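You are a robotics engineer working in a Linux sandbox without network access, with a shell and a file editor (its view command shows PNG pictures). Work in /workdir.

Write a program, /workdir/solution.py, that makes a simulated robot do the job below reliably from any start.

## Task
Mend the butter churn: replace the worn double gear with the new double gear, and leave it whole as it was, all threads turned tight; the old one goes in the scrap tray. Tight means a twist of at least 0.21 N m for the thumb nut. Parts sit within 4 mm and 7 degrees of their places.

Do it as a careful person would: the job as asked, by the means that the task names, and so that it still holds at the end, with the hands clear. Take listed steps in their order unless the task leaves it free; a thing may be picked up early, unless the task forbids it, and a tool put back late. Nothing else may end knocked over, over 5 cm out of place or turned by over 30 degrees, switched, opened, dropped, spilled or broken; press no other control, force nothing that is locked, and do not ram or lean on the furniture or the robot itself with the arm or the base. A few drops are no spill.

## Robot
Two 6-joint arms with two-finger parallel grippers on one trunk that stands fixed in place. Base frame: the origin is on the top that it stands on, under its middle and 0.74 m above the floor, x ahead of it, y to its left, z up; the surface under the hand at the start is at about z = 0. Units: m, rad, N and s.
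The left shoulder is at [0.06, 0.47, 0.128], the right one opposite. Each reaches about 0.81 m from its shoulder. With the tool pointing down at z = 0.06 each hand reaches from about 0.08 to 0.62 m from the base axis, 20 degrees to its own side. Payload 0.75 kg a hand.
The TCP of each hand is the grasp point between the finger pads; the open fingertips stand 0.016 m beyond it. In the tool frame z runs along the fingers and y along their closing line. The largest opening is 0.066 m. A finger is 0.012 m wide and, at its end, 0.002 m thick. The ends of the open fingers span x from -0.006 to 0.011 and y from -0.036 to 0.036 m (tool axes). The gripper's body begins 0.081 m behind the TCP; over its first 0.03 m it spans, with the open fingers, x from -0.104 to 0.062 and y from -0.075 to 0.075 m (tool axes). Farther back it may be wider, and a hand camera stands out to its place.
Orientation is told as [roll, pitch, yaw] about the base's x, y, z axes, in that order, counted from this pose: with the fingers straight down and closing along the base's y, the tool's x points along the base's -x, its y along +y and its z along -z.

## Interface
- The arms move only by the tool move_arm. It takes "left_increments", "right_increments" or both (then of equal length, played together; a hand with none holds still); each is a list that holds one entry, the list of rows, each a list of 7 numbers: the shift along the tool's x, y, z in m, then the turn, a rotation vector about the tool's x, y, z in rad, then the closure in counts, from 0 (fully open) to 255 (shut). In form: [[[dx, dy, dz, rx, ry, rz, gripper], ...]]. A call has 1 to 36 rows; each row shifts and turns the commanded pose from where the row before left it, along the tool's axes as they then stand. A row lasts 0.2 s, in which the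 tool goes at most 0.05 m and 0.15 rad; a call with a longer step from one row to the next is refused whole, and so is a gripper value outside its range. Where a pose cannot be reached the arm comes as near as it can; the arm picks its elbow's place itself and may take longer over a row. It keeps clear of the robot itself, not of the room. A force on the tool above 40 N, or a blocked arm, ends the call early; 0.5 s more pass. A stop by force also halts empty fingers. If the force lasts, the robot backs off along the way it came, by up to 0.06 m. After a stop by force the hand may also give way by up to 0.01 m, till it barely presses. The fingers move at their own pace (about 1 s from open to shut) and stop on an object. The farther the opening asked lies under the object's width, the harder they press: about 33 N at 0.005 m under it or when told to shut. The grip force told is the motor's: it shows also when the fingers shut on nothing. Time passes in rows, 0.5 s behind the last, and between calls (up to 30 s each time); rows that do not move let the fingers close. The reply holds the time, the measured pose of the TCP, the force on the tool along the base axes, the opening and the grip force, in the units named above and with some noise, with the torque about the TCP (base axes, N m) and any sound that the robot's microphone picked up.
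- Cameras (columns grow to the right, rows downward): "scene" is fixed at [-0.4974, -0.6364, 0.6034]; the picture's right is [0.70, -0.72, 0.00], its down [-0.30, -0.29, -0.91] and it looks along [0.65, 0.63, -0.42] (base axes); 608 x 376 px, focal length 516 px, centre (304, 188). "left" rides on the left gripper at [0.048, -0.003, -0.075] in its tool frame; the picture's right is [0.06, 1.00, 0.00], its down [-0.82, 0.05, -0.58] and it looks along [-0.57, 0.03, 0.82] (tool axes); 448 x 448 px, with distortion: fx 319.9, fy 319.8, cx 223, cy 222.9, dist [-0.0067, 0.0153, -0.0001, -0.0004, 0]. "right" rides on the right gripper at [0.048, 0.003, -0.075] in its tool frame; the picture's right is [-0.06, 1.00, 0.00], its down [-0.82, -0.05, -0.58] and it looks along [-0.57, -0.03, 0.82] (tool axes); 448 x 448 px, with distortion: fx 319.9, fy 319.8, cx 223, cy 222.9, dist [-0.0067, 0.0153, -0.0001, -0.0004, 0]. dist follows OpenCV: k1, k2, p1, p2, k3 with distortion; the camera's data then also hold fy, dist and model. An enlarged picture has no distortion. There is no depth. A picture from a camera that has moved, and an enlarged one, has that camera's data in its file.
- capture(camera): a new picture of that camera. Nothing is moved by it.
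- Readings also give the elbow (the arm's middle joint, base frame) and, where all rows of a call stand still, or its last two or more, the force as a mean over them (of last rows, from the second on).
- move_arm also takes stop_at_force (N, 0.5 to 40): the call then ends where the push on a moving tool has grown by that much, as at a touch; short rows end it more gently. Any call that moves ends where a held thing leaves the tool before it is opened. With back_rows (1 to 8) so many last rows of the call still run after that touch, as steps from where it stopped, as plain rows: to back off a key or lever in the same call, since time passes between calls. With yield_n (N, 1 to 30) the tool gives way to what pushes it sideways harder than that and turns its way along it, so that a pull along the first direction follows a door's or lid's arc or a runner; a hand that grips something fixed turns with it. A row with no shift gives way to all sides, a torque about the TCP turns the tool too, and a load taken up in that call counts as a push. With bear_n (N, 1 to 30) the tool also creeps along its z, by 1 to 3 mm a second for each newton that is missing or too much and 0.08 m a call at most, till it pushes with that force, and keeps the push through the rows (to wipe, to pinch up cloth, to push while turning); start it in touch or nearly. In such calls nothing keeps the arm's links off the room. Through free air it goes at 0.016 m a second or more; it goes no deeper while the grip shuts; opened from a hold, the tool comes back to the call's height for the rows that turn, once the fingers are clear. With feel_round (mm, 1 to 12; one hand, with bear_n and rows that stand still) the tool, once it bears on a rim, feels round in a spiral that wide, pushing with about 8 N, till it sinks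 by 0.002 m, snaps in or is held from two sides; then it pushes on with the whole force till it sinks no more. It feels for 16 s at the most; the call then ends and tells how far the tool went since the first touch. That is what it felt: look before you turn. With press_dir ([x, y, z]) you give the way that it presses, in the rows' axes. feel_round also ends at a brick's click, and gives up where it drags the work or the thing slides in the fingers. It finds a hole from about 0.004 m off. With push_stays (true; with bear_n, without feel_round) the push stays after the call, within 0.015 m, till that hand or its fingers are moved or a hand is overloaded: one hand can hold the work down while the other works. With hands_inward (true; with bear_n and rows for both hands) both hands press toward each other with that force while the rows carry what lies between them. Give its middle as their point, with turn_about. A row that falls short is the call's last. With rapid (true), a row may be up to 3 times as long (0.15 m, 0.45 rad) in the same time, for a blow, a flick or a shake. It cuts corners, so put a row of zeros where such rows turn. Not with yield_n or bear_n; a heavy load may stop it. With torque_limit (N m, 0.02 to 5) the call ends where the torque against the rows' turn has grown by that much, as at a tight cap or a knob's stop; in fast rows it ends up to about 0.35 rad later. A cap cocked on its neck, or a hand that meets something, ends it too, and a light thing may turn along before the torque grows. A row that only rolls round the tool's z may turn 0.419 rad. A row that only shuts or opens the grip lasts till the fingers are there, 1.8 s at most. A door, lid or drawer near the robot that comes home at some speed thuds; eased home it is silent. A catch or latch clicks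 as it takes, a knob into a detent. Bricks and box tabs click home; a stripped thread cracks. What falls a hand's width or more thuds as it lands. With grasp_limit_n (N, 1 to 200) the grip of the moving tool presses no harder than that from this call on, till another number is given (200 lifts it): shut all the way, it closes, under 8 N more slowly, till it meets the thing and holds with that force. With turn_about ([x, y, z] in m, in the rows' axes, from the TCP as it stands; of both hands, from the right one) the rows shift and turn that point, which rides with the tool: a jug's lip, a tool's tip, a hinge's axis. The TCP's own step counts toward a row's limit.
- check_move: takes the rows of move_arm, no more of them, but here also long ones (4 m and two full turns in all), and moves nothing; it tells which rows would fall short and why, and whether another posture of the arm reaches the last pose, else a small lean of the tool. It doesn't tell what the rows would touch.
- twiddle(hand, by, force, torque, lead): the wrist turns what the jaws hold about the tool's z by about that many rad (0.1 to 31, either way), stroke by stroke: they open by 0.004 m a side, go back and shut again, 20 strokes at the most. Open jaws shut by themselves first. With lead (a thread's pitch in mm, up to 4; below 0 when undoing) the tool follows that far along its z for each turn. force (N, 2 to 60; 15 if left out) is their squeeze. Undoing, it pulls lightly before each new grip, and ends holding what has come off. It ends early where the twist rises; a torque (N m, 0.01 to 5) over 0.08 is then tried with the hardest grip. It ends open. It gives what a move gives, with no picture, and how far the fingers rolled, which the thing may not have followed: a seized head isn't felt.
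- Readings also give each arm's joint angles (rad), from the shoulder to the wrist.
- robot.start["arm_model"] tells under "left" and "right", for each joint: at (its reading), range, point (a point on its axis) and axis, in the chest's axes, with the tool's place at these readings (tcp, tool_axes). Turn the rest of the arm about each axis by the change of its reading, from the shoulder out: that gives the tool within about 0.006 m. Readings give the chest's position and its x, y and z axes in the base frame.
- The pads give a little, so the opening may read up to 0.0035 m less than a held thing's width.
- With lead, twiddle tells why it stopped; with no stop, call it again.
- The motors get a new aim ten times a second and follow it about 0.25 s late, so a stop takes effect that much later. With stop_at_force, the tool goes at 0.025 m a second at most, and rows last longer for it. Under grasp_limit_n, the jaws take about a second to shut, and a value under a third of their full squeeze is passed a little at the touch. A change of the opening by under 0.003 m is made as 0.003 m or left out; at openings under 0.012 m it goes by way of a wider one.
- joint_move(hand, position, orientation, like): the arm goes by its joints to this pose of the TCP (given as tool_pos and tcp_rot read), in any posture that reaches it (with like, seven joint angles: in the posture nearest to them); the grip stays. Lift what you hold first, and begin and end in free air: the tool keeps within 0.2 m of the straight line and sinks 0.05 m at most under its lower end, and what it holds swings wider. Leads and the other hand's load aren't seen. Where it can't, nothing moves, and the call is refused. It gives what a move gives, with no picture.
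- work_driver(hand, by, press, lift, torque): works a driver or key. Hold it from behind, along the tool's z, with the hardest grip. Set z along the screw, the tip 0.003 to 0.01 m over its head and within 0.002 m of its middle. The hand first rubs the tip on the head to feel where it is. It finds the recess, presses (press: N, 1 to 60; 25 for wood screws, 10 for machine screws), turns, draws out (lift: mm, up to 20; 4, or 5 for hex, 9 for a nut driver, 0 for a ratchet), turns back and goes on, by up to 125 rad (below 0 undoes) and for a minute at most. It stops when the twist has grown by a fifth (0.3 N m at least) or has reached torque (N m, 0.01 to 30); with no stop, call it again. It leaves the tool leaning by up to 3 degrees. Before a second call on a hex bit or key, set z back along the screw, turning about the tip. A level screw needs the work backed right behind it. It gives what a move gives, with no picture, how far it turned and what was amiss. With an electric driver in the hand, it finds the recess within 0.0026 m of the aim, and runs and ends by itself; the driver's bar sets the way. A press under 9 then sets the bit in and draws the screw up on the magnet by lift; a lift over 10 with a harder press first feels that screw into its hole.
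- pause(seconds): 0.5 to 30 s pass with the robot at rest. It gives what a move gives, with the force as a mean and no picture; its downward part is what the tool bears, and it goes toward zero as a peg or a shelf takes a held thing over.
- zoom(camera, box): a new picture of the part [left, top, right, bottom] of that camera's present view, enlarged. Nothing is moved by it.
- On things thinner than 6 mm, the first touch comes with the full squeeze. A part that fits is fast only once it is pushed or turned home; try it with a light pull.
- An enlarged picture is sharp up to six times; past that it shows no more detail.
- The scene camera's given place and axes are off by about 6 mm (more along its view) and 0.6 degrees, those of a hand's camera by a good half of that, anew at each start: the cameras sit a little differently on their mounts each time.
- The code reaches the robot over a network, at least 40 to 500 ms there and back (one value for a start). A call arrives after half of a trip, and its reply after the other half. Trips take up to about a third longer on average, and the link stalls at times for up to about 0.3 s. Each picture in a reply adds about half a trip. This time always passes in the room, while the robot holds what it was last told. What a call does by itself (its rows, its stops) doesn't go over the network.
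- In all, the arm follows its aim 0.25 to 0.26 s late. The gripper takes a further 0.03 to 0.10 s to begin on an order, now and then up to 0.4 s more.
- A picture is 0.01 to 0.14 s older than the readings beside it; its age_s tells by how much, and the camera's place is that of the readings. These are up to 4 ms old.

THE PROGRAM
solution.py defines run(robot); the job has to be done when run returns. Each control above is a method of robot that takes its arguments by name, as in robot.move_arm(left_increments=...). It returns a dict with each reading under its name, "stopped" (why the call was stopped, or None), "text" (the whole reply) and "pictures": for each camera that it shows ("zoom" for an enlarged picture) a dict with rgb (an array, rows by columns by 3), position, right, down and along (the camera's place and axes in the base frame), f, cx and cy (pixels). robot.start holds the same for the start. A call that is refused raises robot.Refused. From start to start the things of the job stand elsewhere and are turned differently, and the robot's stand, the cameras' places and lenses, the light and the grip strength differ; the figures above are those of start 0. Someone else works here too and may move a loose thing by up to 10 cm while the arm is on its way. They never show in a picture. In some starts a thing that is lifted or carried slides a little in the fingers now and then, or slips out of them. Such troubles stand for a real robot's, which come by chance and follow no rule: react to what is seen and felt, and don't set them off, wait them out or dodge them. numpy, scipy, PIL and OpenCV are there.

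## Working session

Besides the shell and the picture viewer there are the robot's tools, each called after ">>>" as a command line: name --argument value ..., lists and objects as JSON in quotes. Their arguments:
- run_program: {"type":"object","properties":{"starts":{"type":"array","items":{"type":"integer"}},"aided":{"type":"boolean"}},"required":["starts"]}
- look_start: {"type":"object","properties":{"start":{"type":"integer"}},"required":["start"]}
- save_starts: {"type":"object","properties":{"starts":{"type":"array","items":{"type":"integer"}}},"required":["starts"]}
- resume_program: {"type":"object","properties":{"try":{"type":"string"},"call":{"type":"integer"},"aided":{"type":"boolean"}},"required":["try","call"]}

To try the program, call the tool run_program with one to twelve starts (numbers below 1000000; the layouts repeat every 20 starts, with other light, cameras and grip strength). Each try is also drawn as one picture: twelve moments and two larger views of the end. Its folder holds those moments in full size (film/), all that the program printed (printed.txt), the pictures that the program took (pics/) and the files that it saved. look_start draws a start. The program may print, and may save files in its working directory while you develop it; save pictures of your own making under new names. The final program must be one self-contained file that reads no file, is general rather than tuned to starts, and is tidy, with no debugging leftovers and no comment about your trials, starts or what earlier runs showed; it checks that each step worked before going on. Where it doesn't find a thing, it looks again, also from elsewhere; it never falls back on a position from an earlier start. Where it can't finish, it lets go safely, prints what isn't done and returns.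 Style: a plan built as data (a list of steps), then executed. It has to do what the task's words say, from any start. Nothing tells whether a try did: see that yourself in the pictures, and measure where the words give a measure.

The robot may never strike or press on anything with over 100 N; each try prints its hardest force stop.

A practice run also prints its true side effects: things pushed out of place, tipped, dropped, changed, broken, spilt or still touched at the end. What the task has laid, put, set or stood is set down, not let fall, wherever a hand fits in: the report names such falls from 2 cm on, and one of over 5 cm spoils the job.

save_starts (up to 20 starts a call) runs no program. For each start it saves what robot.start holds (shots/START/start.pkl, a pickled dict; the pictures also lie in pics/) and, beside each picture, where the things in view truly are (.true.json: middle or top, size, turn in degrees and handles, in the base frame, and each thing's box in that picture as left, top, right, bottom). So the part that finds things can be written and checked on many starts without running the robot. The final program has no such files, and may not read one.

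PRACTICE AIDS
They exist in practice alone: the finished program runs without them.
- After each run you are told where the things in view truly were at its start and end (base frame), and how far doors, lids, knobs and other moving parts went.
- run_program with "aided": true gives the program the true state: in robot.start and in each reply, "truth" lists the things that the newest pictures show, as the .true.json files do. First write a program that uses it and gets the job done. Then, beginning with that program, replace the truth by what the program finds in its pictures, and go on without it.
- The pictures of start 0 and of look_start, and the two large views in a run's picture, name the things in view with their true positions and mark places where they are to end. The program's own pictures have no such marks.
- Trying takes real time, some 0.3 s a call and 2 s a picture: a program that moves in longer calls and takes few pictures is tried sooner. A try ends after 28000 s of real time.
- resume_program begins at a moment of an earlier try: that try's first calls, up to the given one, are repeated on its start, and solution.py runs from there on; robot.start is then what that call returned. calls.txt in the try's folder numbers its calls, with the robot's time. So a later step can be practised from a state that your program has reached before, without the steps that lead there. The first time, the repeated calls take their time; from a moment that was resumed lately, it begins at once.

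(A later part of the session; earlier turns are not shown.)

```bash
cd /workdir && cat src/d_arms.py src/e_room.py
```

```text
# ---------------------------------------------------------------- arms

FRICTION = np.array([2.2, 6.5, 6.5, 3, 3, 2.5]) * 1e-3   # how far each joint trails its command, rad
MAX_OPENING = 66 * MM
LEAN_BACK = -.62   # the shoulder's limit, which keeps the elbow out of the unseen space behind it


class Chain:
    """The kinematics of one arm, from the model that the robot gives."""

    def __init__(self, start, side):
        model = start['arm_model'][side]
        chest = pose(start['chest position'], np.array(start['chest axes']).T)
        self.joints = [k for k, axis in enumerate(model['axis']) if np.any(axis)]
        self.tool = chest @ pose(model['tcp'], Rotation.from_matrix(np.array(model['tool_axes']).T).as_matrix())
        axes = unit(np.array(model['axis'])[self.joints] @ chest[:3, :3].T)
        self.senses = np.r_[np.ones(5), np.sign(axes[5] @ self.tool[:3, 2])]   # both wrists count clockwise
        self.axes = axes * self.senses[:, None]
        self.rest = np.array(model['at'])[self.joints] * self.senses
        self.low, self.high = np.array(model['range'])[self.joints].T
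        self.points = apply(chest, np.array(model['point'])[self.joints])
        self.span = length(np.diff(self.points[[1, 2, 4]], axis=0)).sum()   # from shoulder to wrist

    def links(self, q):
        """The pose of the tool, and a point and the axis of each joint."""
        T, points, axes = np.eye(4), [], []
        for point, axis, angle in zip(self.points, self.axes, q - self.rest):
            points.append(apply(T, point))
            axes.append(T[:3, :3] @ axis)
            R = spin(axis * angle)
            T = T @ pose(point - R @ point, R)
        return T @ self.tool, np.array(points), np.array(axes)

    def forward(self, q):
        return self.links(q)[0]

    def solve(self, goal, q):
        """The joint angles near q that reach goal, or None."""
        q = np.array(q, float)
        for _ in range(20):
            T, points, axes = self.links(q)
            miss = gap(goal, T)
            if np.abs(miss).max() < 2e-5:
                return q
            J = np.c_[np.cross(axes, T[:3, 3] - points), axes].T
            step = np.linalg.solve(J.T @ J + 1e-5 * np.eye(6), J.T @ miss)
            q += step * min(1, .5 / np.abs(step).max())
        return None


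class Hand:
    """One arm with its gripper and camera.

    q are the joint angles as the motors tell them, aim is where they are commanded to, and sag is the part
    of the difference that friction doesn't explain. bias holds what the pictures show to be wrong with the
    readings: six joint offsets, then a shift and a turn of fingers and camera, which ride together.
    hold is the width of what the hand carries.
    """

    def __init__(self, robot, side):
        self.robot, self.side = robot, side
        self.chain = Chain(robot.start, side)
        self.shoulder = self.chain.points[1]
        self.bias = np.zeros(12)
        self.q = self.chain.rest
        self.note(robot.start)
        self.aim, self.sag = self.q.copy(), np.zeros(6)
        self.closure, self.hold = 0, 0.
        self.mount = inv(self.T) @ View(robot.start['pictures'][side]).T
        self.balance = np.ones(3, np.float32)

    def call(self, control, **arguments):
        try:
            return getattr(self.robot, control)(**arguments)
        except self.robot.Refused as refusal:
            self.forget_aim()
            raise Failed(f'{control} was refused: {refusal}') from refusal

    # -- where it is

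    def note(self, reply):
        self.reply = reply
        R = Rotation.from_euler('xyz', self.reading('tcp_rot')).as_matrix() @ FINGERS_DOWN
        told = self.reading('joint angles')[self.chain.joints] * self.chain.senses
        q = self.chain.solve(pose(self.reading('tool_pos'), R), told)
        self.q = told if q is None else q
        self.opening = float(self.reading('gripper_width'))

    def reading(self, name):
        return np.array(self.reply[f'{self.side}_{name}'])

    @property
    def seating(self):
        return pose(self.bias[6:9], spin(self.bias[9:]))

    def forward(self, q):
        return self.chain.forward(q + self.bias[:6]) @ self.seating

    @property
    def T(self):
        return self.forward(self.q)

    def look(self):
        """A new picture, which knows the state of the hand that it was taken with."""
        view = View(self.call('capture', camera=self.side)['pictures'][self.side])
        view.hand, view.q, view.opening = self, self.q, self.opening
        return self.place(view)

    def place(self, view):
        """Brings a picture up to date with what has been learnt about the hand."""
        T = self.forward(view.q)
        view.T, view.balance = T @ self.mount, self.balance
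        view.fingers = [(shape, T @ place) for shape, place in fingers_at(view.opening)]
        return view

    def find_balance(self, views):
        """Learns the camera's colour cast from the table, the largest plain patch in its pictures."""
        colours = [view.rgb[max(view.patches, key=np.sum)] for view in views if view.patches]
        if colours:
            colour = np.median(np.vstack(colours), 0)
            self.balance = (colour.mean() / colour).astype(np.float32)

    def find_mount(self, view):
        """Learns where the camera sits from the outlines of the fingers in a picture. Tells whether it did."""
        fingers, T = fingers_at(view.opening), self.forward(view.q)
        fits = [match(view, fingers, T, (), (5 * MM, .45 * DEG), (6, 4, 2, 1, .7), FINGER_TIP * UP, T @ pose(d))
                for d in np.mgrid[-1:2, -1:2:2, -1:2:2].reshape(3, -1).T * [5 * MM, 3 * MM, 3 * MM]]
        best = max(fits, key=lambda fit: fit.score)
        if best.score > .75:
            self.mount = inv(best.T) @ view.T
        return best.score > .75

    # -- where it can go

    def solve(self, goal, q):
        q = self.chain.solve(goal @ inv(self.seating), q + self.bias[:6])
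        return None if q is None else q - self.bias[:6]

    def posture(self, goal, margin=0.06):
        """The joint readings that put the tool at goal, elbow up, or None where it is out of reach."""
        chain = self.chain
        there, here = goal[:2, 3] - self.shoulder[:2], chain.tool[:2, 3] - self.shoulder[:2]
        q = chain.rest.copy()
        q[0] += wrapped(bearing(there) - bearing(here)) * np.sign(chain.axes[0, 2])
        q[5] += yaw_of(inv(chain.forward(q)) @ goal)
        q = self.solve(goal, q)
        if q is None:
            return None
        q = wrapped(q)
        return q if q[1] > LEAN_BACK and np.all((q > chain.low + margin) & (q < chain.high - margin)) else None

    def line(self, goal, q=None):
        """Postures along the straight line from q, or from the present posture, to goal."""
        q = self.q if q is None else q
        T = self.forward(q)
        d = gap(goal, T)
        n = 1 + int(max(length(d[:3]) / 0.02, length(d[3:]) / 0.3))
        path = []
        for k in range(1, n + 1):
            q = self.solve(nudged(T, d * k / n, T[:3, 3]), q)
            if q is None:
                raise Failed(f'the {self.side} hand does not reach')
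            path.append(q)
        return path

    def ascent(self, q, height):
        """Postures from q straight up to that height, drawn in toward the shoulder where the arm is too short."""
        T, path = self.forward(q), []
        wrist = self.chain.links(q + self.bias[:6])[1][4] - self.shoulder
        out = wrist * [1, 1, 0]
        for rise in np.arange(height - T[2, 3], 0, -.025)[::-1]:
            reach = np.sqrt(max(.975 * self.chain.span, length(wrist)) ** 2 - (wrist[2] + rise) ** 2)
            q = self.solve(pose(rise * UP - unit(out) * max(0, length(out) - reach)) @ T, q)
            if q is None or np.any((q < self.chain.low) | (q > self.chain.high)):
                break
            path.append(q)
        return path

    def route(self, q, height):
        """The postures that lead up to that height, those that lead across, and those down to posture q."""
        up, down = [self.q, *self.ascent(self.q, height)], [q, *self.ascent(q, height)]
        count = 2 + int((np.abs(down[-1] - up[-1]) / [.07, .07, .07, .2, .2, .24]).max())
        return up[1:-1], list(np.linspace(up[-1], down[-1], count)), down[-2::-1]

    def vantages(self, point, distance, turn=0., lean=0.):
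        """Postures in which the camera looks at a point, first as asked and then ever more otherwise.

        The hand is turned by turn, and the camera drawn back toward the shoulder by lean.
        """
        ways = product(np.arange(-.12, .5, .03), np.array([0, 40, -40, 80, -80, 130, -130]) * DEG, (0, .05, .1))
        for back, extra, off in sorted(ways, key=lambda way: abs(way[0] - lean) + .15 * abs(way[1]) + 3 * way[2]):
            R = spin((bearing(point - self.shoulder) + turn + extra) * UP) @ FINGERS_DOWN
            sight = unit(R @ self.mount[:3, :3] @ [0, -.25, 1])
            eye = point - (distance + off) * sight + back * unit((self.shoulder - point) * [1, 1, 0])
            axis = np.cross(sight, unit(point - eye))
            aimed = spin(unit(axis) * np.arcsin(length(axis))) @ R
            q = self.posture(pose(eye - aimed @ self.mount[:3, 3], aimed))
            if q is not None:
                yield q

    # -- moving

    def send(self, rows, **how):
        """Plays rows and tells whether all of them ran."""
        for k in range(0, len(rows), 36):
            self.note(self.call('move_arm', **{f'{self.side}_increments': [rows[k:k + 36]]}, **how))
            text = self.reply['text']
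            if self.hold and ('left the tool' in text or self.opening < self.hold / 2):
                self.hold = 0.
                self.forget_aim()
                raise Failed(f'the part slipped out of the {self.side} hand')
            if self.reply['stopped'] or 'out of reach' in text or 'short by' in text:
                self.forget_aim()
                return False
        return True

    def forget_aim(self):
        self.aim, self.sag = self.q.copy(), np.zeros(6)

    def follow(self, path, step=0.035, touching=False, **how):
        """Goes through postures, leading each joint by its friction. Tells whether the move ran to its end."""
        rows, start, q = [], self.q, self.q
        lead = self.aim - self.q - self.sag
        command = self.chain.forward(self.aim)
        for goal in path:
            d = gap(self.chain.forward(goal), self.chain.forward(q))
            n = 1 + int(max(length(d[:3]) / step, length(d[3:]) / .125, np.abs(goal - q)[[0, 5]].max() / .2))
            for between in np.linspace(q, goal, n + 1)[1:]:
                lead = np.clip(lead + 6 * (goal - q) / n, -FRICTION, FRICTION)
                following = self.chain.forward(between + self.sag + lead)
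                rows += self.rows(inv(command) @ following)
                command = following
            q = goal
        self.aim = q + self.sag + lead
        done = self.send(rows + [self.still()], **how)
        if done and not touching:
            trail = self.aim - self.q
            slid = (np.abs(lead) >= FRICTION) & (np.abs(self.q - start) > 2e-3)
            self.sag = np.where(slid, trail - lead, np.clip(self.sag, trail - FRICTION, trail + FRICTION))
        return done

    def rows(self, move):
        turn = rotvec(move[:3, :3])
        n = 1 + int(max(length(move[:3, 3]) / .049, length(turn) / .148))
        return [[*map(float, move[:3, 3] @ spin(turn * k / n) / n), *map(float, turn / n), self.closure]
                for k in range(n)]

    def still(self):
        return [0, 0, 0, 0, 0, 0, self.closure]

    def go(self, goal, **how):
        return self.follow(self.line(goal), **how)

    def settle(self, goal, tolerance):
        """Edges toward goal till the tool is within tolerance of it sideways."""
        for _ in range(4):
            miss = gap(goal, self.T)
            if length(miss[:3] * [1, 1, .65]) < tolerance:
                return
            self.go(goal, step=.005)

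    def set_opening(self, opening):
        self.closure, self.hold = int(np.clip(round(255 * (1 - opening / MAX_OPENING)), 0, 255)), 0.

    def grip(self, opening, **how):
        self.set_opening(opening)
        self.send([self.still()], **how)

    def wiggle(self, radius, angle):
        """Circles and turns to and fro under a light push, as one does with a part that sticks."""
        phases = np.linspace(0, 4 * np.pi, 25)
        size = np.minimum(1, np.minimum(phases, phases[::-1]) / 2)
        poses = [pose(s * radius * np.array([np.cos(a), np.sin(a), 0]), spin(s * angle * np.sin(a / 2) * UP))
                 for a, s in zip(phases, size)]
        self.send([row for A, B in zip(poses, poses[1:]) for row in self.rows(inv(A) @ B)], bear_n=3)
        self.forget_aim()

    def roll(self, angle, rise=0., rate=.41):
        """Rows that turn the tool about its own axis, clockwise from above where the angle is positive."""
        n = 1 + int(abs(angle) / rate)
        self.aim[5] += angle
        self.aim = self.chain.solve(backed(self.chain.forward(self.aim), rise), self.aim)
        return [[0, 0, -rise / n, 0, 0, angle / n, self.closure]] * n

    def twist(self, torque, pitch):
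        """Screws on with the hardest grip, and tells whether the twist rose to that torque. Ends open."""
        self.note(self.call('twiddle', hand=self.side, by=3, force=30, torque=torque, lead=pitch / MM))
        self.forget_aim()
        return 'rose to the torque' in self.reply['text']


class Calibration:
    """Works out the bias of both hands from sightings of one thing that stands level on the table."""

    SPREAD = np.tile(np.r_[np.array([2.5, 1.5, 1.5, 3.5, 3.5, 2]) * DEG, [.5 * MM] * 3, [.25 * DEG] * 3], 2)
    NOISE = np.diag(np.r_[[.4 * MM] * 3, [.2 * DEG] * 3] ** 2)

    def __init__(self, hands, pivot):
        self.hands, self.pivot = hands, pivot
        self.sightings = []

    def add(self, view, found):
        """Takes in a sighting and returns the pose that it now gives."""
        spread = np.linalg.inv(found.weight + np.eye(6)) + self.NOISE
        seen = inv(view.hand.forward(view.q)) @ found.T
        self.sightings.append((view.hand, view.q, seen, np.linalg.inv(spread)))
        trust = np.ones(len(self.sightings))
        for _ in range(5):
            level = levelled(view.hand.forward(view.q) @ seen)
            rows = [(*self.linearised(*sighting[:3], level), sighting[3]) for sighting in self.sightings]
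            H = np.diag(np.r_[self.SPREAD ** -2, 1, 1, 1])
            g = np.r_[np.concatenate([hand.bias for hand in self.hands]) / self.SPREAD ** 2, 0, 0, 0]
            for share, (A, miss, W) in zip(trust, rows):
                H, g = H + share * A.T @ W @ A, g + share * A.T @ W @ miss
            change = -np.linalg.solve(H, g)
            trust = np.array([1 / (1 + (miss + A @ change) @ W @ (miss + A @ change) / 12) for A, miss, W in rows])
            for hand, part in zip(self.hands, np.split(change[:24], 2)):
                hand.bias = hand.bias + part
        return view.hand.forward(view.q) @ seen

    def linearised(self, hand, q, seen, level):
        """How far a sighting is off the level pose, and how that changes with the biases and with that pose."""
        tool, points, axes = hand.chain.links(q + hand.bias[:6])
        T = hand.forward(q) @ seen
        centre, frame = apply(T, self.pivot), tool[:3, :3].T
        A = np.zeros((6, 27))
        first = 12 * self.hands.index(hand)
        A[:, first:first + 12] = np.vstack([np.c_[np.cross(axes, centre - points), axes], np.c_[frame, 0 * frame],
                                            np.c_[np.cross(frame, centre - tool[:3, 3]), frame]]).T
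        A[[0, 1, 5], [24, 25, 26]] = -1
        return A, gap(T, level, self.pivot)


# ---------------------------------------------------------------- the room

CELL = 10 * MM
TALLEST = 0.28   # what stands on the table unrecognised is taken to be as high as the leaflet,
STEEPEST = 2.8   # and to rise from its front edge as steeply
ROOMY = 25 * MM  # more clearance than this is of no further use


class Room:
    """A map of the table: where it has been seen to be bare, and where something else stands."""

    CORNER, SIZE = np.array([-.3, -.8, 0]), np.array([100, 160, 1])

    def __init__(self, hands):
        self.cells = self.CORNER + CELL * np.moveaxis(np.indices(self.SIZE), 0, -1)[:, :, 0]
        self.body = [(TRUNK, pose()), *((ARM_BASE, pose(hand.shoulder * [1, 1, 0])) for hand in hands)]
        self.bare = np.zeros(self.SIZE[:2], bool)
        self.table, self.strange = self.bare.copy(), self.bare.copy()

    @property
    def open(self):
        return self.table & ~self.strange

    def index(self, P):
        """The row and column of the cell under each point."""
        return np.clip(((P - self.CORNER) / CELL).round().astype(int), 0, self.SIZE - 1)[..., :2]

    def at(self, layer, P):
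        return layer[tuple(np.moveaxis(self.index(P), -1, 0))]

    def footprint(self, outlines, margin):
        mask = np.zeros(self.SIZE[:2], np.uint8)
        for P in outlines:
            fill(mask, self.index(P)[:, ::-1])
        return widened(mask > 0, margin)

    def chart(self, views, items):
        """Maps the table from pictures of it; items are the things on it that have been recognised."""
        self.bare[:] = False
        for view in views:
            pixels = view.project(self.cells.reshape(-1, 3))
            shown = view.shows(pixels)
            u, v = pixels[shown].round().astype(int).T
            self.bare.reshape(-1)[shown] |= view.bare[v, u]
        labels, _ = ndimage.label(self.bare)
        self.bare = labels == 1 + np.bincount(labels[labels > 0] - 1, minlength=1).argmax()
        self.table = self.footprint([self.cells[self.bare]], 0)
        feet = [apply(T, shape.corners[shape.corners[:, 2] < .05]) for shape, T in items + self.body]
        self.bare |= self.footprint(feet, 3 * CELL) & self.table
        labels, _ = ndimage.label(ndimage.binary_opening(self.table & ~self.bare, np.ones((3, 3))))
        large = (labels > 0) & (np.bincount(labels.flat)[labels] * CELL ** 2 > .02)
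        self.strange = ~widened(~widened(large, .08), .08)

    def obstacles(self, items):
        """Points on all that a hand could run into."""
        rise = ndimage.maximum_filter1d(STEEPEST * CELL * np.cumsum(self.strange, axis=0), 9, axis=1)
        top = np.minimum(rise, TALLEST) * self.strange
        foot = ndimage.minimum_filter(top, 3)
        walls = [self.cells[self.strange & (foot < z + .01) & (z < top + .01)] + z * UP
                 for z in np.arange(0, TALLEST + .01, .02)]
        return cKDTree(np.vstack([*walls, *(apply(T, shape.dots) for shape, T in items + self.body)]))

    def free(self, items):
        """How far each cell is from anything that isn't bare table."""
        feet = [apply(T, shape.corners[shape.corners[:, 2] < .06]) for shape, T in items + self.body]
        return CELL * ndimage.distance_transform_edt(self.bare & ~self.strange & ~self.footprint(feet, 0))


def widened(mask, margin):
    return CELL * ndimage.distance_transform_edt(~mask) <= margin if mask.any() else mask


class Envelope:
    """Tells how far a hand, with what it holds, stays from the obstacles."""

    def __init__(self, hand, obstacles, opening, load=()):
        self.hand, self.obstacles = hand, obstacles
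        fingers = [apply(T, np.vstack([shape.dots, shape.corners])) for shape, T in fingers_at(opening)]
        self.dots = np.vstack(fingers + [apply(T, shape.dots) for shape, T in load])

    def of_balls(self, P, radius=0.):
        return min(ROOMY, self.obstacles.query(P, distance_upper_bound=ROOMY + radius)[0].min() - radius)

    def of_tool(self, T):
        near = self.obstacles.data[self.obstacles.query_ball_point(apply(T, GRIPPER.middle), GRIPPER.radius + ROOMY)]
        body = min(GRIPPER.distance(apply(inv(T), near)), apply(T, GRIPPER.corners)[:, 2].min())
        return min(body - 5 * MM, self.of_balls(apply(T, self.dots)))

    def of_arm(self, q):
        """The clearance of the hand and of the links that lead to it."""
        _, joints, _ = self.hand.chain.links(q + self.hand.bias[:6])
        links = np.vstack([np.linspace(joints[a], joints[b], 10) for a, b in ((1, 2), (2, 4), (4, 5))])
        links = links[length(links - self.hand.shoulder) > .15]
        return min(self.of_tool(self.hand.forward(q)), self.of_balls(links, .04))
```

```bash
cd /workdir && cat src/f_senses.py src/g_choices.py
```

```text
# ---------------------------------------------------------------- knowing where things are

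SEEN, KNOWN = .55, .67   # the share of its edges that has to show of a thing in its place, and of one that is sought
SLACK = dict(loose=np.r_[4 * MM, 4 * MM, 2 * MM, .7 * DEG, .7 * DEG, 3 * DEG],
             seated=np.r_[1 * MM, 1 * MM, 1 * MM, .7 * DEG, .7 * DEG, 3 * DEG],
             held=(2 * MM, 1.5 * DEG), churn=(4 * MM, 1 * DEG), wide=(6 * MM, 4 * DEG), unknown=(15 * MM, 5 * DEG))
SURVEY = [(.16, 10), (.2, 45), (.32, 50), (.32, 80), (.16, 75), (.18, 115)]   # distance and bearing from the shoulder
SIGHTINGS = [(.26, 0, 0), (.24, 70, 0), (.24, -70, .03), (.24, 0, .12)]   # distance, turn and lean for calibrating
LEDGES = (178 * MM, 142 * MM, 22 * MM)   # the heights of the churn's faces on which a part can come to lie
HIGH = .36


class Scene:
    """Keeps track of the things, finds them in pictures and moves the hands about between them."""

    def __init__(self, robot):
        self.hands = [Hand(robot, side) for side in ('left', 'right')]
        self.things = things_of_the_job()
        self.churn, self.tray = self.things['churn'], self.things['scrap tray']
        self.room = Room(self.hands)
        self.busy = None

    def group(self, thing):
        return [other for other in self.things.values() if other.on is thing] + [thing]

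    def items(self, but=()):
        """Shape and pose of all things whose place is known."""
        unknown = [member for thing in self.things.values() if thing.place is None for member in self.group(thing)]
        return [thing.item for thing in self.things.values() if thing not in [*but, *unknown]]

    def on_ledge(self, spot, but):
        return any(member.shape.distance(apply(inv(member.T), spot - MM * UP)) < 0
                   for member in self.group(self.churn) if member is not but)

    def below(self, part):
        """The spot on the churn or on the table that is under a part."""
        spots = [np.r_[part.middle[:2], z] for z in (*LEDGES, 0) if z < part.middle[2] or not z]
        return next(spot for spot in spots if not spot[2] or self.on_ledge(spot, part))

    def over_seat(self, part, T):
        """Tells whether a part in that pose is on its pin, its shaft or its studs."""
        off = inv(self.churn.T @ part.seat) @ T
        return length(off[:2, 3]) < 5 * MM and -6 * MM < off[2, 3] < part.free and tilt_of(off) < 10 * DEG

    # -- getting about

    def envelope(self, hand, but=()):
        load = self.group(hand)[:-1]
        return Envelope(hand, self.room.obstacles(self.items([*but, *load])), hand.opening,
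                        [(part.shape, part.place) for part in load])

    def high_posture(self, hand, distance, angle):
        inward = -np.sign(hand.shoulder[1])
        return hand.posture(pose(hand.shoulder * [1, 1, 0]) @ yawed(inward * angle * DEG)
                            @ pose([distance, 0, HIGH], FINGERS_DOWN))

    def travel(self, hand, q):
        """Brings a hand to a posture by the lowest way that is clear, with the other hand out of the way."""
        if q is None:
            raise Failed(f'the {hand.side} hand does not reach')
        if self.busy not in (None, hand):
            self.rest()
        self.busy, envelope = hand, self.envelope(hand)
        routes = []
        for height in [*np.arange(max(hand.T[2, 3], hand.forward(q)[2, 3]), HIGH, .025), HIGH]:
            up, across, down = hand.route(q, height)
            routes.append((min(map(envelope.of_arm, across)) - .01 * height, up + across + down))
            if routes[-1][0] > .75 * ROOMY:
                break
        if not hand.follow(max(routes, key=lambda pair: pair[0])[1]):
            raise Failed(f'the {hand.side} hand was stopped on its way')

    def rest(self):
        if self.busy:
            self.travel(self.busy, self.high_posture(self.busy, .2, 0))
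        self.busy = None

    def look_at(self, hand, point, distance, turn=0., lean=0., past=()):
        """A picture of a point, taken past the given items, or None where the hand gets no such picture."""
        envelope = self.envelope(hand)
        for q in hand.vantages(point, distance, turn, lean):
            eye = apply(hand.forward(q), hand.mount[:3, 3])
            if envelope.of_arm(q) > 15 * MM and not hidden(eye, point[None], past).any():
                self.travel(hand, q)
                return hand.look()
        return None

    def other(self, hand):
        return self.hands[hand is self.hands[0]]

    def nearest(self, point):
        return sorted(self.hands, key=lambda hand: length(hand.shoulder - point))

    def survey(self, hands):
        """Pictures of the whole table, taken as they are asked for."""
        for hand, place in product(hands, SURVEY):
            self.travel(hand, self.high_posture(hand, *place))
            yield hand.look()

    # -- seeing

    def parted(self, view, thing):
        """A thing with all that is on it, as a rigid group, and all else that may hide it."""
        group = self.group(thing)
        return ([(member.shape, pose() if member is thing else member.place) for member in group],
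                self.items(but=group) + view.fingers)

    def see(self, view, thing):
        """Tells whether a thing is about where it is thought to be, and if so notes just where."""
        rigid, others = self.parted(view, thing)
        kind = ('churn' if thing is self.churn else 'loose' if thing.on is None
                else 'held' if thing.on in self.hands else 'seated')
        guess = righted(thing.T, rigid[0][0].middle) if thing.upright and kind != 'held' else thing.T
        found = match(view, rigid, guess, others, SLACK[kind], (3, 2, 1, .7))
        if found.score < .75:
            turns = np.arange(4) * thing.period / 4 if 0 < thing.period < 1 else [0]
            guesses = [guess @ yawed(turn) for turn in turns]
            if kind == 'held':
                pads, line = apply(thing.on.T, PADS), thing.on.T[:3, 1]
                guesses += [nudged(guess, np.r_[0, 0, 0, line * swing * DEG], pads) for swing in range(-28, 29, 8)]
            again = search(view, rigid, guesses, others, 30, SLACK['wide'])
            found = again if again.score > found.score + .1 else found
        if found.score > SEEN:
            thing.put(found.T, thing.on)
        return found.score > SEEN

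    def recognise_churn(self, view, spot, yaws):
        """The best fit of the churn near a spot on the table, turned by about one of these yaws or the other way."""
        rigid, others = self.parted(view, self.churn)
        plain = [item for item in rigid if item[0] in (PLATE, BRIDGE, NUT, CRANK)]
        guesses = [pose(spot + z * UP) @ yawed(yaw) for yaw in yaws for z in (-.012, .012)]
        rough = search(view, plain, guesses, others, 40, SLACK['unknown'], tries=4).T
        fits = [match(view, rigid, rough @ yawed(yaw), others, (4 * MM, 2 * DEG), (3, 2, 1, .7)) for yaw in (0, np.pi)]
        return max(fits, key=lambda fit: fit.score)

    def recognise(self, view, thing, spot):
        """The best fit of a thing that lies near a spot, in whatever way."""
        if thing is self.churn:
            return self.recognise_churn(view, spot, np.arange(0, np.pi, 10 * DEG))
        rigid, others = self.parted(view, thing)
        twins = [other.middle for other in self.things.values()
                 if other is not thing and other.shape.tint == thing.shape.tint == 'brass']
        best = Match(pose())
        for poses in thing.ways_to_lie():
            guesses = [pose(spot + z * UP) @ T for T in poses for z in (-.006, 0, .006)]
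            fit = search(view, rigid, guesses, others, 40, (6 * MM, 2 * DEG), tries=5)
            lies_there = abs(apply(fit.T, thing.shape.corners)[:, 2].min() - spot[2]) < 15 * MM
            alone = all(length(apply(fit.T, thing.shape.middle) - twin) > 20 * MM for twin in twins)
            if fit.score > best.score + .02 and fit.count > 20 and lies_there and alone:
                best = fit
        return best

    # -- searching

    def mark_of(self, thing):
        """The shape by which a thing is picked out from afar."""
        return PLATE if thing is self.churn else thing.shape

    def telltales(self, view, thing):
        """Where a picture shows the thing's tint, or else sharp edges, that nothing known accounts for."""
        tint, known = self.mark_of(thing).tint, self.items(but=self.group(thing))
        if tint and not isinstance(thing, Part):
            return view.tints[tint], ~view.cover(view.fingers, 2)
        if tint:
            alike = [item for item in known if item[0].tint == tint or item[0] is CRANK]
            return view.tints[tint] & ~view.cover(alike, 6), ~view.tints[tint] & ~view.cover(alike + view.fingers, 6)
        pixels = np.moveaxis(np.indices(view.rgb.shape[:2])[::-1], 0, -1)
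        table = self.room.at(ndimage.binary_erosion(self.room.open), view.at_height(pixels, 0))
        table = table.reshape(pixels.shape[:2]) & ~view.cover(known + self.room.body + view.fingers, 7)
        edged = ndimage.binary_opening(filled(table & (view.roughness > .04)), np.ones((11, 11)))
        return edged, table & (view.roughness < .025)

    def spots(self, views, thing):
        """Places where pictures show what may be the thing, each with its picture, the likeliest first."""
        shape, loose, found = self.mark_of(thing), isinstance(thing, Part), []
        area, rise = ConvexHull(shape.corners[:, :2]).volume, shape.middle[2]
        for view in views:
            for pixel, size, ringed in blobs(*self.telltales(view, thing)):
                for z in (*LEDGES, 0) if loose else (0,):
                    spot, right, down = view.at_height(pixel + [[0, 0], [1, 0], [0, 1]], z + rise) - rise * UP
                    if z and self.on_ledge(spot, thing):
                        break
                share = size * length(np.cross(right - spot, down - spot)) / area
                on_table = not loose or self.room.at(self.room.open, spot)
                if .2 < share < 6 and on_table and length(self.nearest(spot)[0].shoulder - spot) < .65:
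                    found.append((abs(np.log(share)) + 4 * (1 - ringed) + 3 * length(spot - view.eye), spot, view))
        return [entry[1:] for entry in sorted(found, key=lambda entry: entry[0])]

    def leads(self, thing, views):
        """Spots where a thing may be: as the pictures show, where it last was, round there, and anywhere."""
        yield from (spot for spot, _ in self.spots(views, thing)[:4])
        loose, hands, nearby = isinstance(thing, Part), self.hands, ()
        if thing.place is not None:
            last = self.below(thing) if loose else thing.middle * [1, 1, 0]
            seat = apply(self.churn.T, thing.seat[:3, 3]) if loose else last
            if loose and length((seat - last)[:2]) < .06:
                yield seat + 6 * MM * UP
            yield last
            hands = self.nearest(last)
            nearby = (self.look_at(hand, last, .33, turn * DEG) for hand in hands for turn in (0, 100, -100)
                      if length(hand.shoulder - last) < .7)
        for view in filter(None, chain(nearby, self.survey(hands))):
            yield from (spot for spot, _ in self.spots([view], thing)[:2])
        if loose:
            for turn in np.arange(8) * np.pi / 4:
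                yield apply(self.churn.T, np.array([82 * np.cos(turn), 58 * np.sin(turn), 22]) * MM)
                yield apply(self.churn.T, np.array([40 * np.cos(turn), 40 * np.sin(turn), 142]) * MM)
            yield from (apply(self.tray.T, [x, 0, 0]) for x in (-.02, .02))

    def look_closely(self, thing, spot, turn):
        """Tells whether a thing is at a spot, and if so notes how it lies."""
        shape = self.mark_of(thing)
        distance = .11 + .7 * length(np.ptp(shape.corners[:, :2], axis=0))
        views = (self.look_at(hand, spot + shape.middle[2] * UP, distance, turn, past=self.items(but=self.group(thing)))
                 for hand in self.nearest(spot))
        for view in islice(filter(None, views), 1):
            if spot[2] > 0:
                self.see(view, self.churn)
            closer = [other for other, _ in self.spots([view], thing) if length(other - spot) < .05]
            for fit in (self.recognise(view, thing, there) for there in [*closer[:1], spot]):
                if fit.score > KNOWN:
                    thing.put(fit.T, self.churn if isinstance(thing, Part) and self.over_seat(thing, fit.T) else None)
                    return True
        return False

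    def find(self, thing, views=()):
        """Follows all leads, each from two sides at most, till the thing is found."""
        thing.missing, tried = True, []
        for spot in self.leads(thing, views):
            visits = sum(length(spot - other) < .02 for other in tried)
            tried.append(spot)
            if visits < 2 and self.look_closely(thing, spot, visits * 80 * DEG):
                thing.missing = False
                return
        raise Failed(f'the {thing.name} is not to be found')

    def check(self, hand, part):
        """Looks at a part and at what it is on, and tells whether both are in place. What isn't is searched for."""
        view = hand.look()
        for thing in filter(None, (part.on, part)):
            if not self.see(view, thing):
                self.find(thing)
                return False
        return True

    # -- first look

    def look_round(self):
        """Finds the things, maps the table and learns how the arms and cameras differ from their readings."""
        views = list(self.survey(self.hands))
        for hand in self.hands:
            own = [view for view in views if view.hand is hand]
            hand.find_balance(own)
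            if not any(hand.find_mount(view) for view in own[::-1]):
                raise Failed(f'the {hand.side} camera does not show its fingers')
        views = [view.hand.place(view) for view in views]
        self.find_churn(views)
        self.room.chart(views, self.items())
        views = [view.hand.place(view) for view in views + self.calibrate()]
        self.room.chart(views, self.items())
        self.find(self.tray, views)
        self.room.chart(views, self.items())
        self.find(self.things['new gear'], views)
        self.room.chart(views, self.items())

    def find_churn(self, views):
        """Finds the churn without going near it, for the readings are still rough."""
        again = (entry for view in self.survey(self.hands) for entry in self.spots([view], self.churn))
        for spot, view in chain(self.spots(views, self.churn), again):
            found = self.recognise(view, self.churn, spot)
            if found.score > KNOWN:
                return self.churn.put(levelled(found.T), None)
        raise Failed('the churn is not to be found')

    def calibrate(self):
        """Lets each hand look at the churn from several sides, and returns the pictures."""
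        calibration, views = Calibration(self.hands, PLATE.middle), []
        for hand in self.nearest(self.churn.T[:3, 3]):
            count = 0
            for distance, turn, lean in SIGHTINGS * 2:
                view = self.look_at(hand, apply(self.churn.T, .16 * UP), distance, turn * DEG, lean)
                if view is None:
                    continue
                views.append(view)
                here, yaws = self.churn.T[:3, 3] * [1, 1, 0], yaw_of(self.churn.T) + np.array([-6, 0, 6]) * DEG
                spots = [here] + [spot for spot, _ in self.spots([view], self.churn) if length(spot - here) < .12]
                fits = (self.recognise_churn(view, spot, yaws) for spot in spots)
                found = next((fit for fit in fits if fit.score > KNOWN), None)
                if found:
                    self.churn.put(levelled(calibration.add(view, found)), None)
                    count += 1
                if count == len(SIGHTINGS):
                    break
            if count < 2:
                raise Failed(f'the {hand.side} camera does not make out the churn')
        return views

# ---------------------------------------------------------------- choosing hands, grips and places

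class Planner(Scene):
    """Chooses how to take a part and where to leave it. Nothing is moved by this."""

    def __init__(self, robot):
        super().__init__(robot)
        self.reserved = {}

    def judge(self, hand, part, places):
        """A function that gives, for a grip on the part, the best of these places: its merit, clearance and pose.

        The merit is the arm's clearance, less a little for stretch and roll.
        """
        seated = self.over_seat(part, places[0])
        obstacles = self.room.obstacles(self.items([part, *(self.group(self.churn) if seated else ())]))
        stroke = .9 if seated and part.shape is NUT else 0

        def rate(grip, T):
            tool = T @ grip.T
            q, above = map(hand.posture, (tool, backed(tool, max(part.hover(grip), seated * (part.free + 5 * MM)))))
            if q is None or above is None or abs(q[5]) > 2.7 - stroke:
                return -np.inf, -np.inf, T
            postures = [q + [0, 0, 0, 0, 0, roll] for roll in {-stroke, 0, stroke}]
            postures += [] if grip.proper else [above, *hand.ascent(above, TALLEST)]
            clearance = min(map(Envelope(hand, obstacles, grip.opening).of_arm, postures))
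            return clearance - .03 * length(tool[:2, 3] - hand.shoulder[:2]) - .001 * abs(q[5]), clearance, T

        return lambda grip: max((rate(grip, T) for T in places), key=lambda rating: rating[0])

    def gets_at(self, hand, part, place, room=6 * MM):
        judge = self.judge(hand, part, [place])
        return any(judge(grip)[1] > room for grip in part.grips)

    def handy(self, part):
        """Tells whether a part is seated, or stands on the table where it can be taken in a proper grip."""
        return part.on is self.churn or (part.upright and part.T[2, 3] < 12 * MM
                                         and any(self.gets_at(hand, part, part.T, 2 * MM) for hand in self.hands))

    def choose_grip(self, part, goals=(), hands=()):
        """The hand and grip that suit the part's place best and, if any does, one of the goals too.

        For a part that is not handy, it is the grip in which it can be set down most nearly upright.
        """
        if part.on in self.hands:
            return part.on, part.grip_of(part.on)
        options, grips = [], part.grips if self.handy(part) else list(part.pinches())
        for hand in hands or self.hands:
            here, there = self.judge(hand, part, [part.T]), self.judge(hand, part, goals or [part.T])
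            for grip in grips:
                merit, clearance, _ = here(grip)
                if grip.proper and merit > -np.inf:
                    options.append((merit + max(there(grip)[0], -1), hand, grip))
                elif clearance > 0:
                    options.append((merit - .04 * tilt_of(part.set_down(grip)) - (clearance < 4 * MM), hand, grip))
        if not options:
            raise Failed(f'the {part.name} is out of reach')
        return max(options, key=lambda option: option[0])[1:]

    def choose_goal(self, hand, part, grip, goals):
        merit, _, goal = self.judge(hand, part, goals)(grip)
        return goal if grip.fit_for_use and merit > -np.inf else None

    def free_place(self, hand, part, grip, takers=()):
        """A pose on the bare table at which this hand can leave the part and the takers can get at it."""
        items = self.items(but=[part]) + [(other.shape, T) for other, T in self.reserved.items() if other is not part]
        free, cells, lying = self.room.free(items), self.room.cells, part.set_down(grip)
        envelope = Envelope(hand, self.room.obstacles(items), grip.opening, [(part.shape, inv(grip.T))])
        spans = np.array([length(cells - taker.shoulder * [1, 1, 0]) for taker in {hand, *takers}])
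        cost = spans.max(0) + .5 * length(cells - self.churn.T[:3, 3])
        turns = np.array([0, 1, -1, 2, -2, 3, -3, 4, -4, 5, -5, 6]) * 30 * DEG

        def fitting(spot, margin):
            for turn in turns + bearing(spot - hand.shoulder):
                goal = pose(spot) @ yawed(turn) @ lying
                if (self.room.at(free, apply(goal, part.shape.dots)).min() > margin
                        and envelope.of_tool(goal @ grip.T) > .7 * margin):
                    yield goal

        def workable(goal, margin):
            tool = goal @ grip.T
            q, back, up = map(hand.posture, (tool, backed(tool, part.hover(grip)), raised(tool, .08)))
            return (q is not None and back is not None and up is not None and abs(q[5]) < 2.6
                    and all(envelope.of_arm(above) > .7 * margin for above in [back, *hand.ascent(q, HIGH)])
                    and all(self.gets_at(taker, part, goal) for taker in takers))

        for margin in (22 * MM, 12 * MM) if grip.proper else (50 * MM, 22 * MM, 12 * MM):
            usable = (free > margin + 10 * MM) & (spans.min(0) > .195) & (spans.max(0) < .56)
            for spot in cells[usable][np.argsort(cost[usable])]:
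                for goal in islice(fitting(spot, margin), 2):
                    if workable(goal, margin):
                        return goal
        return None
```

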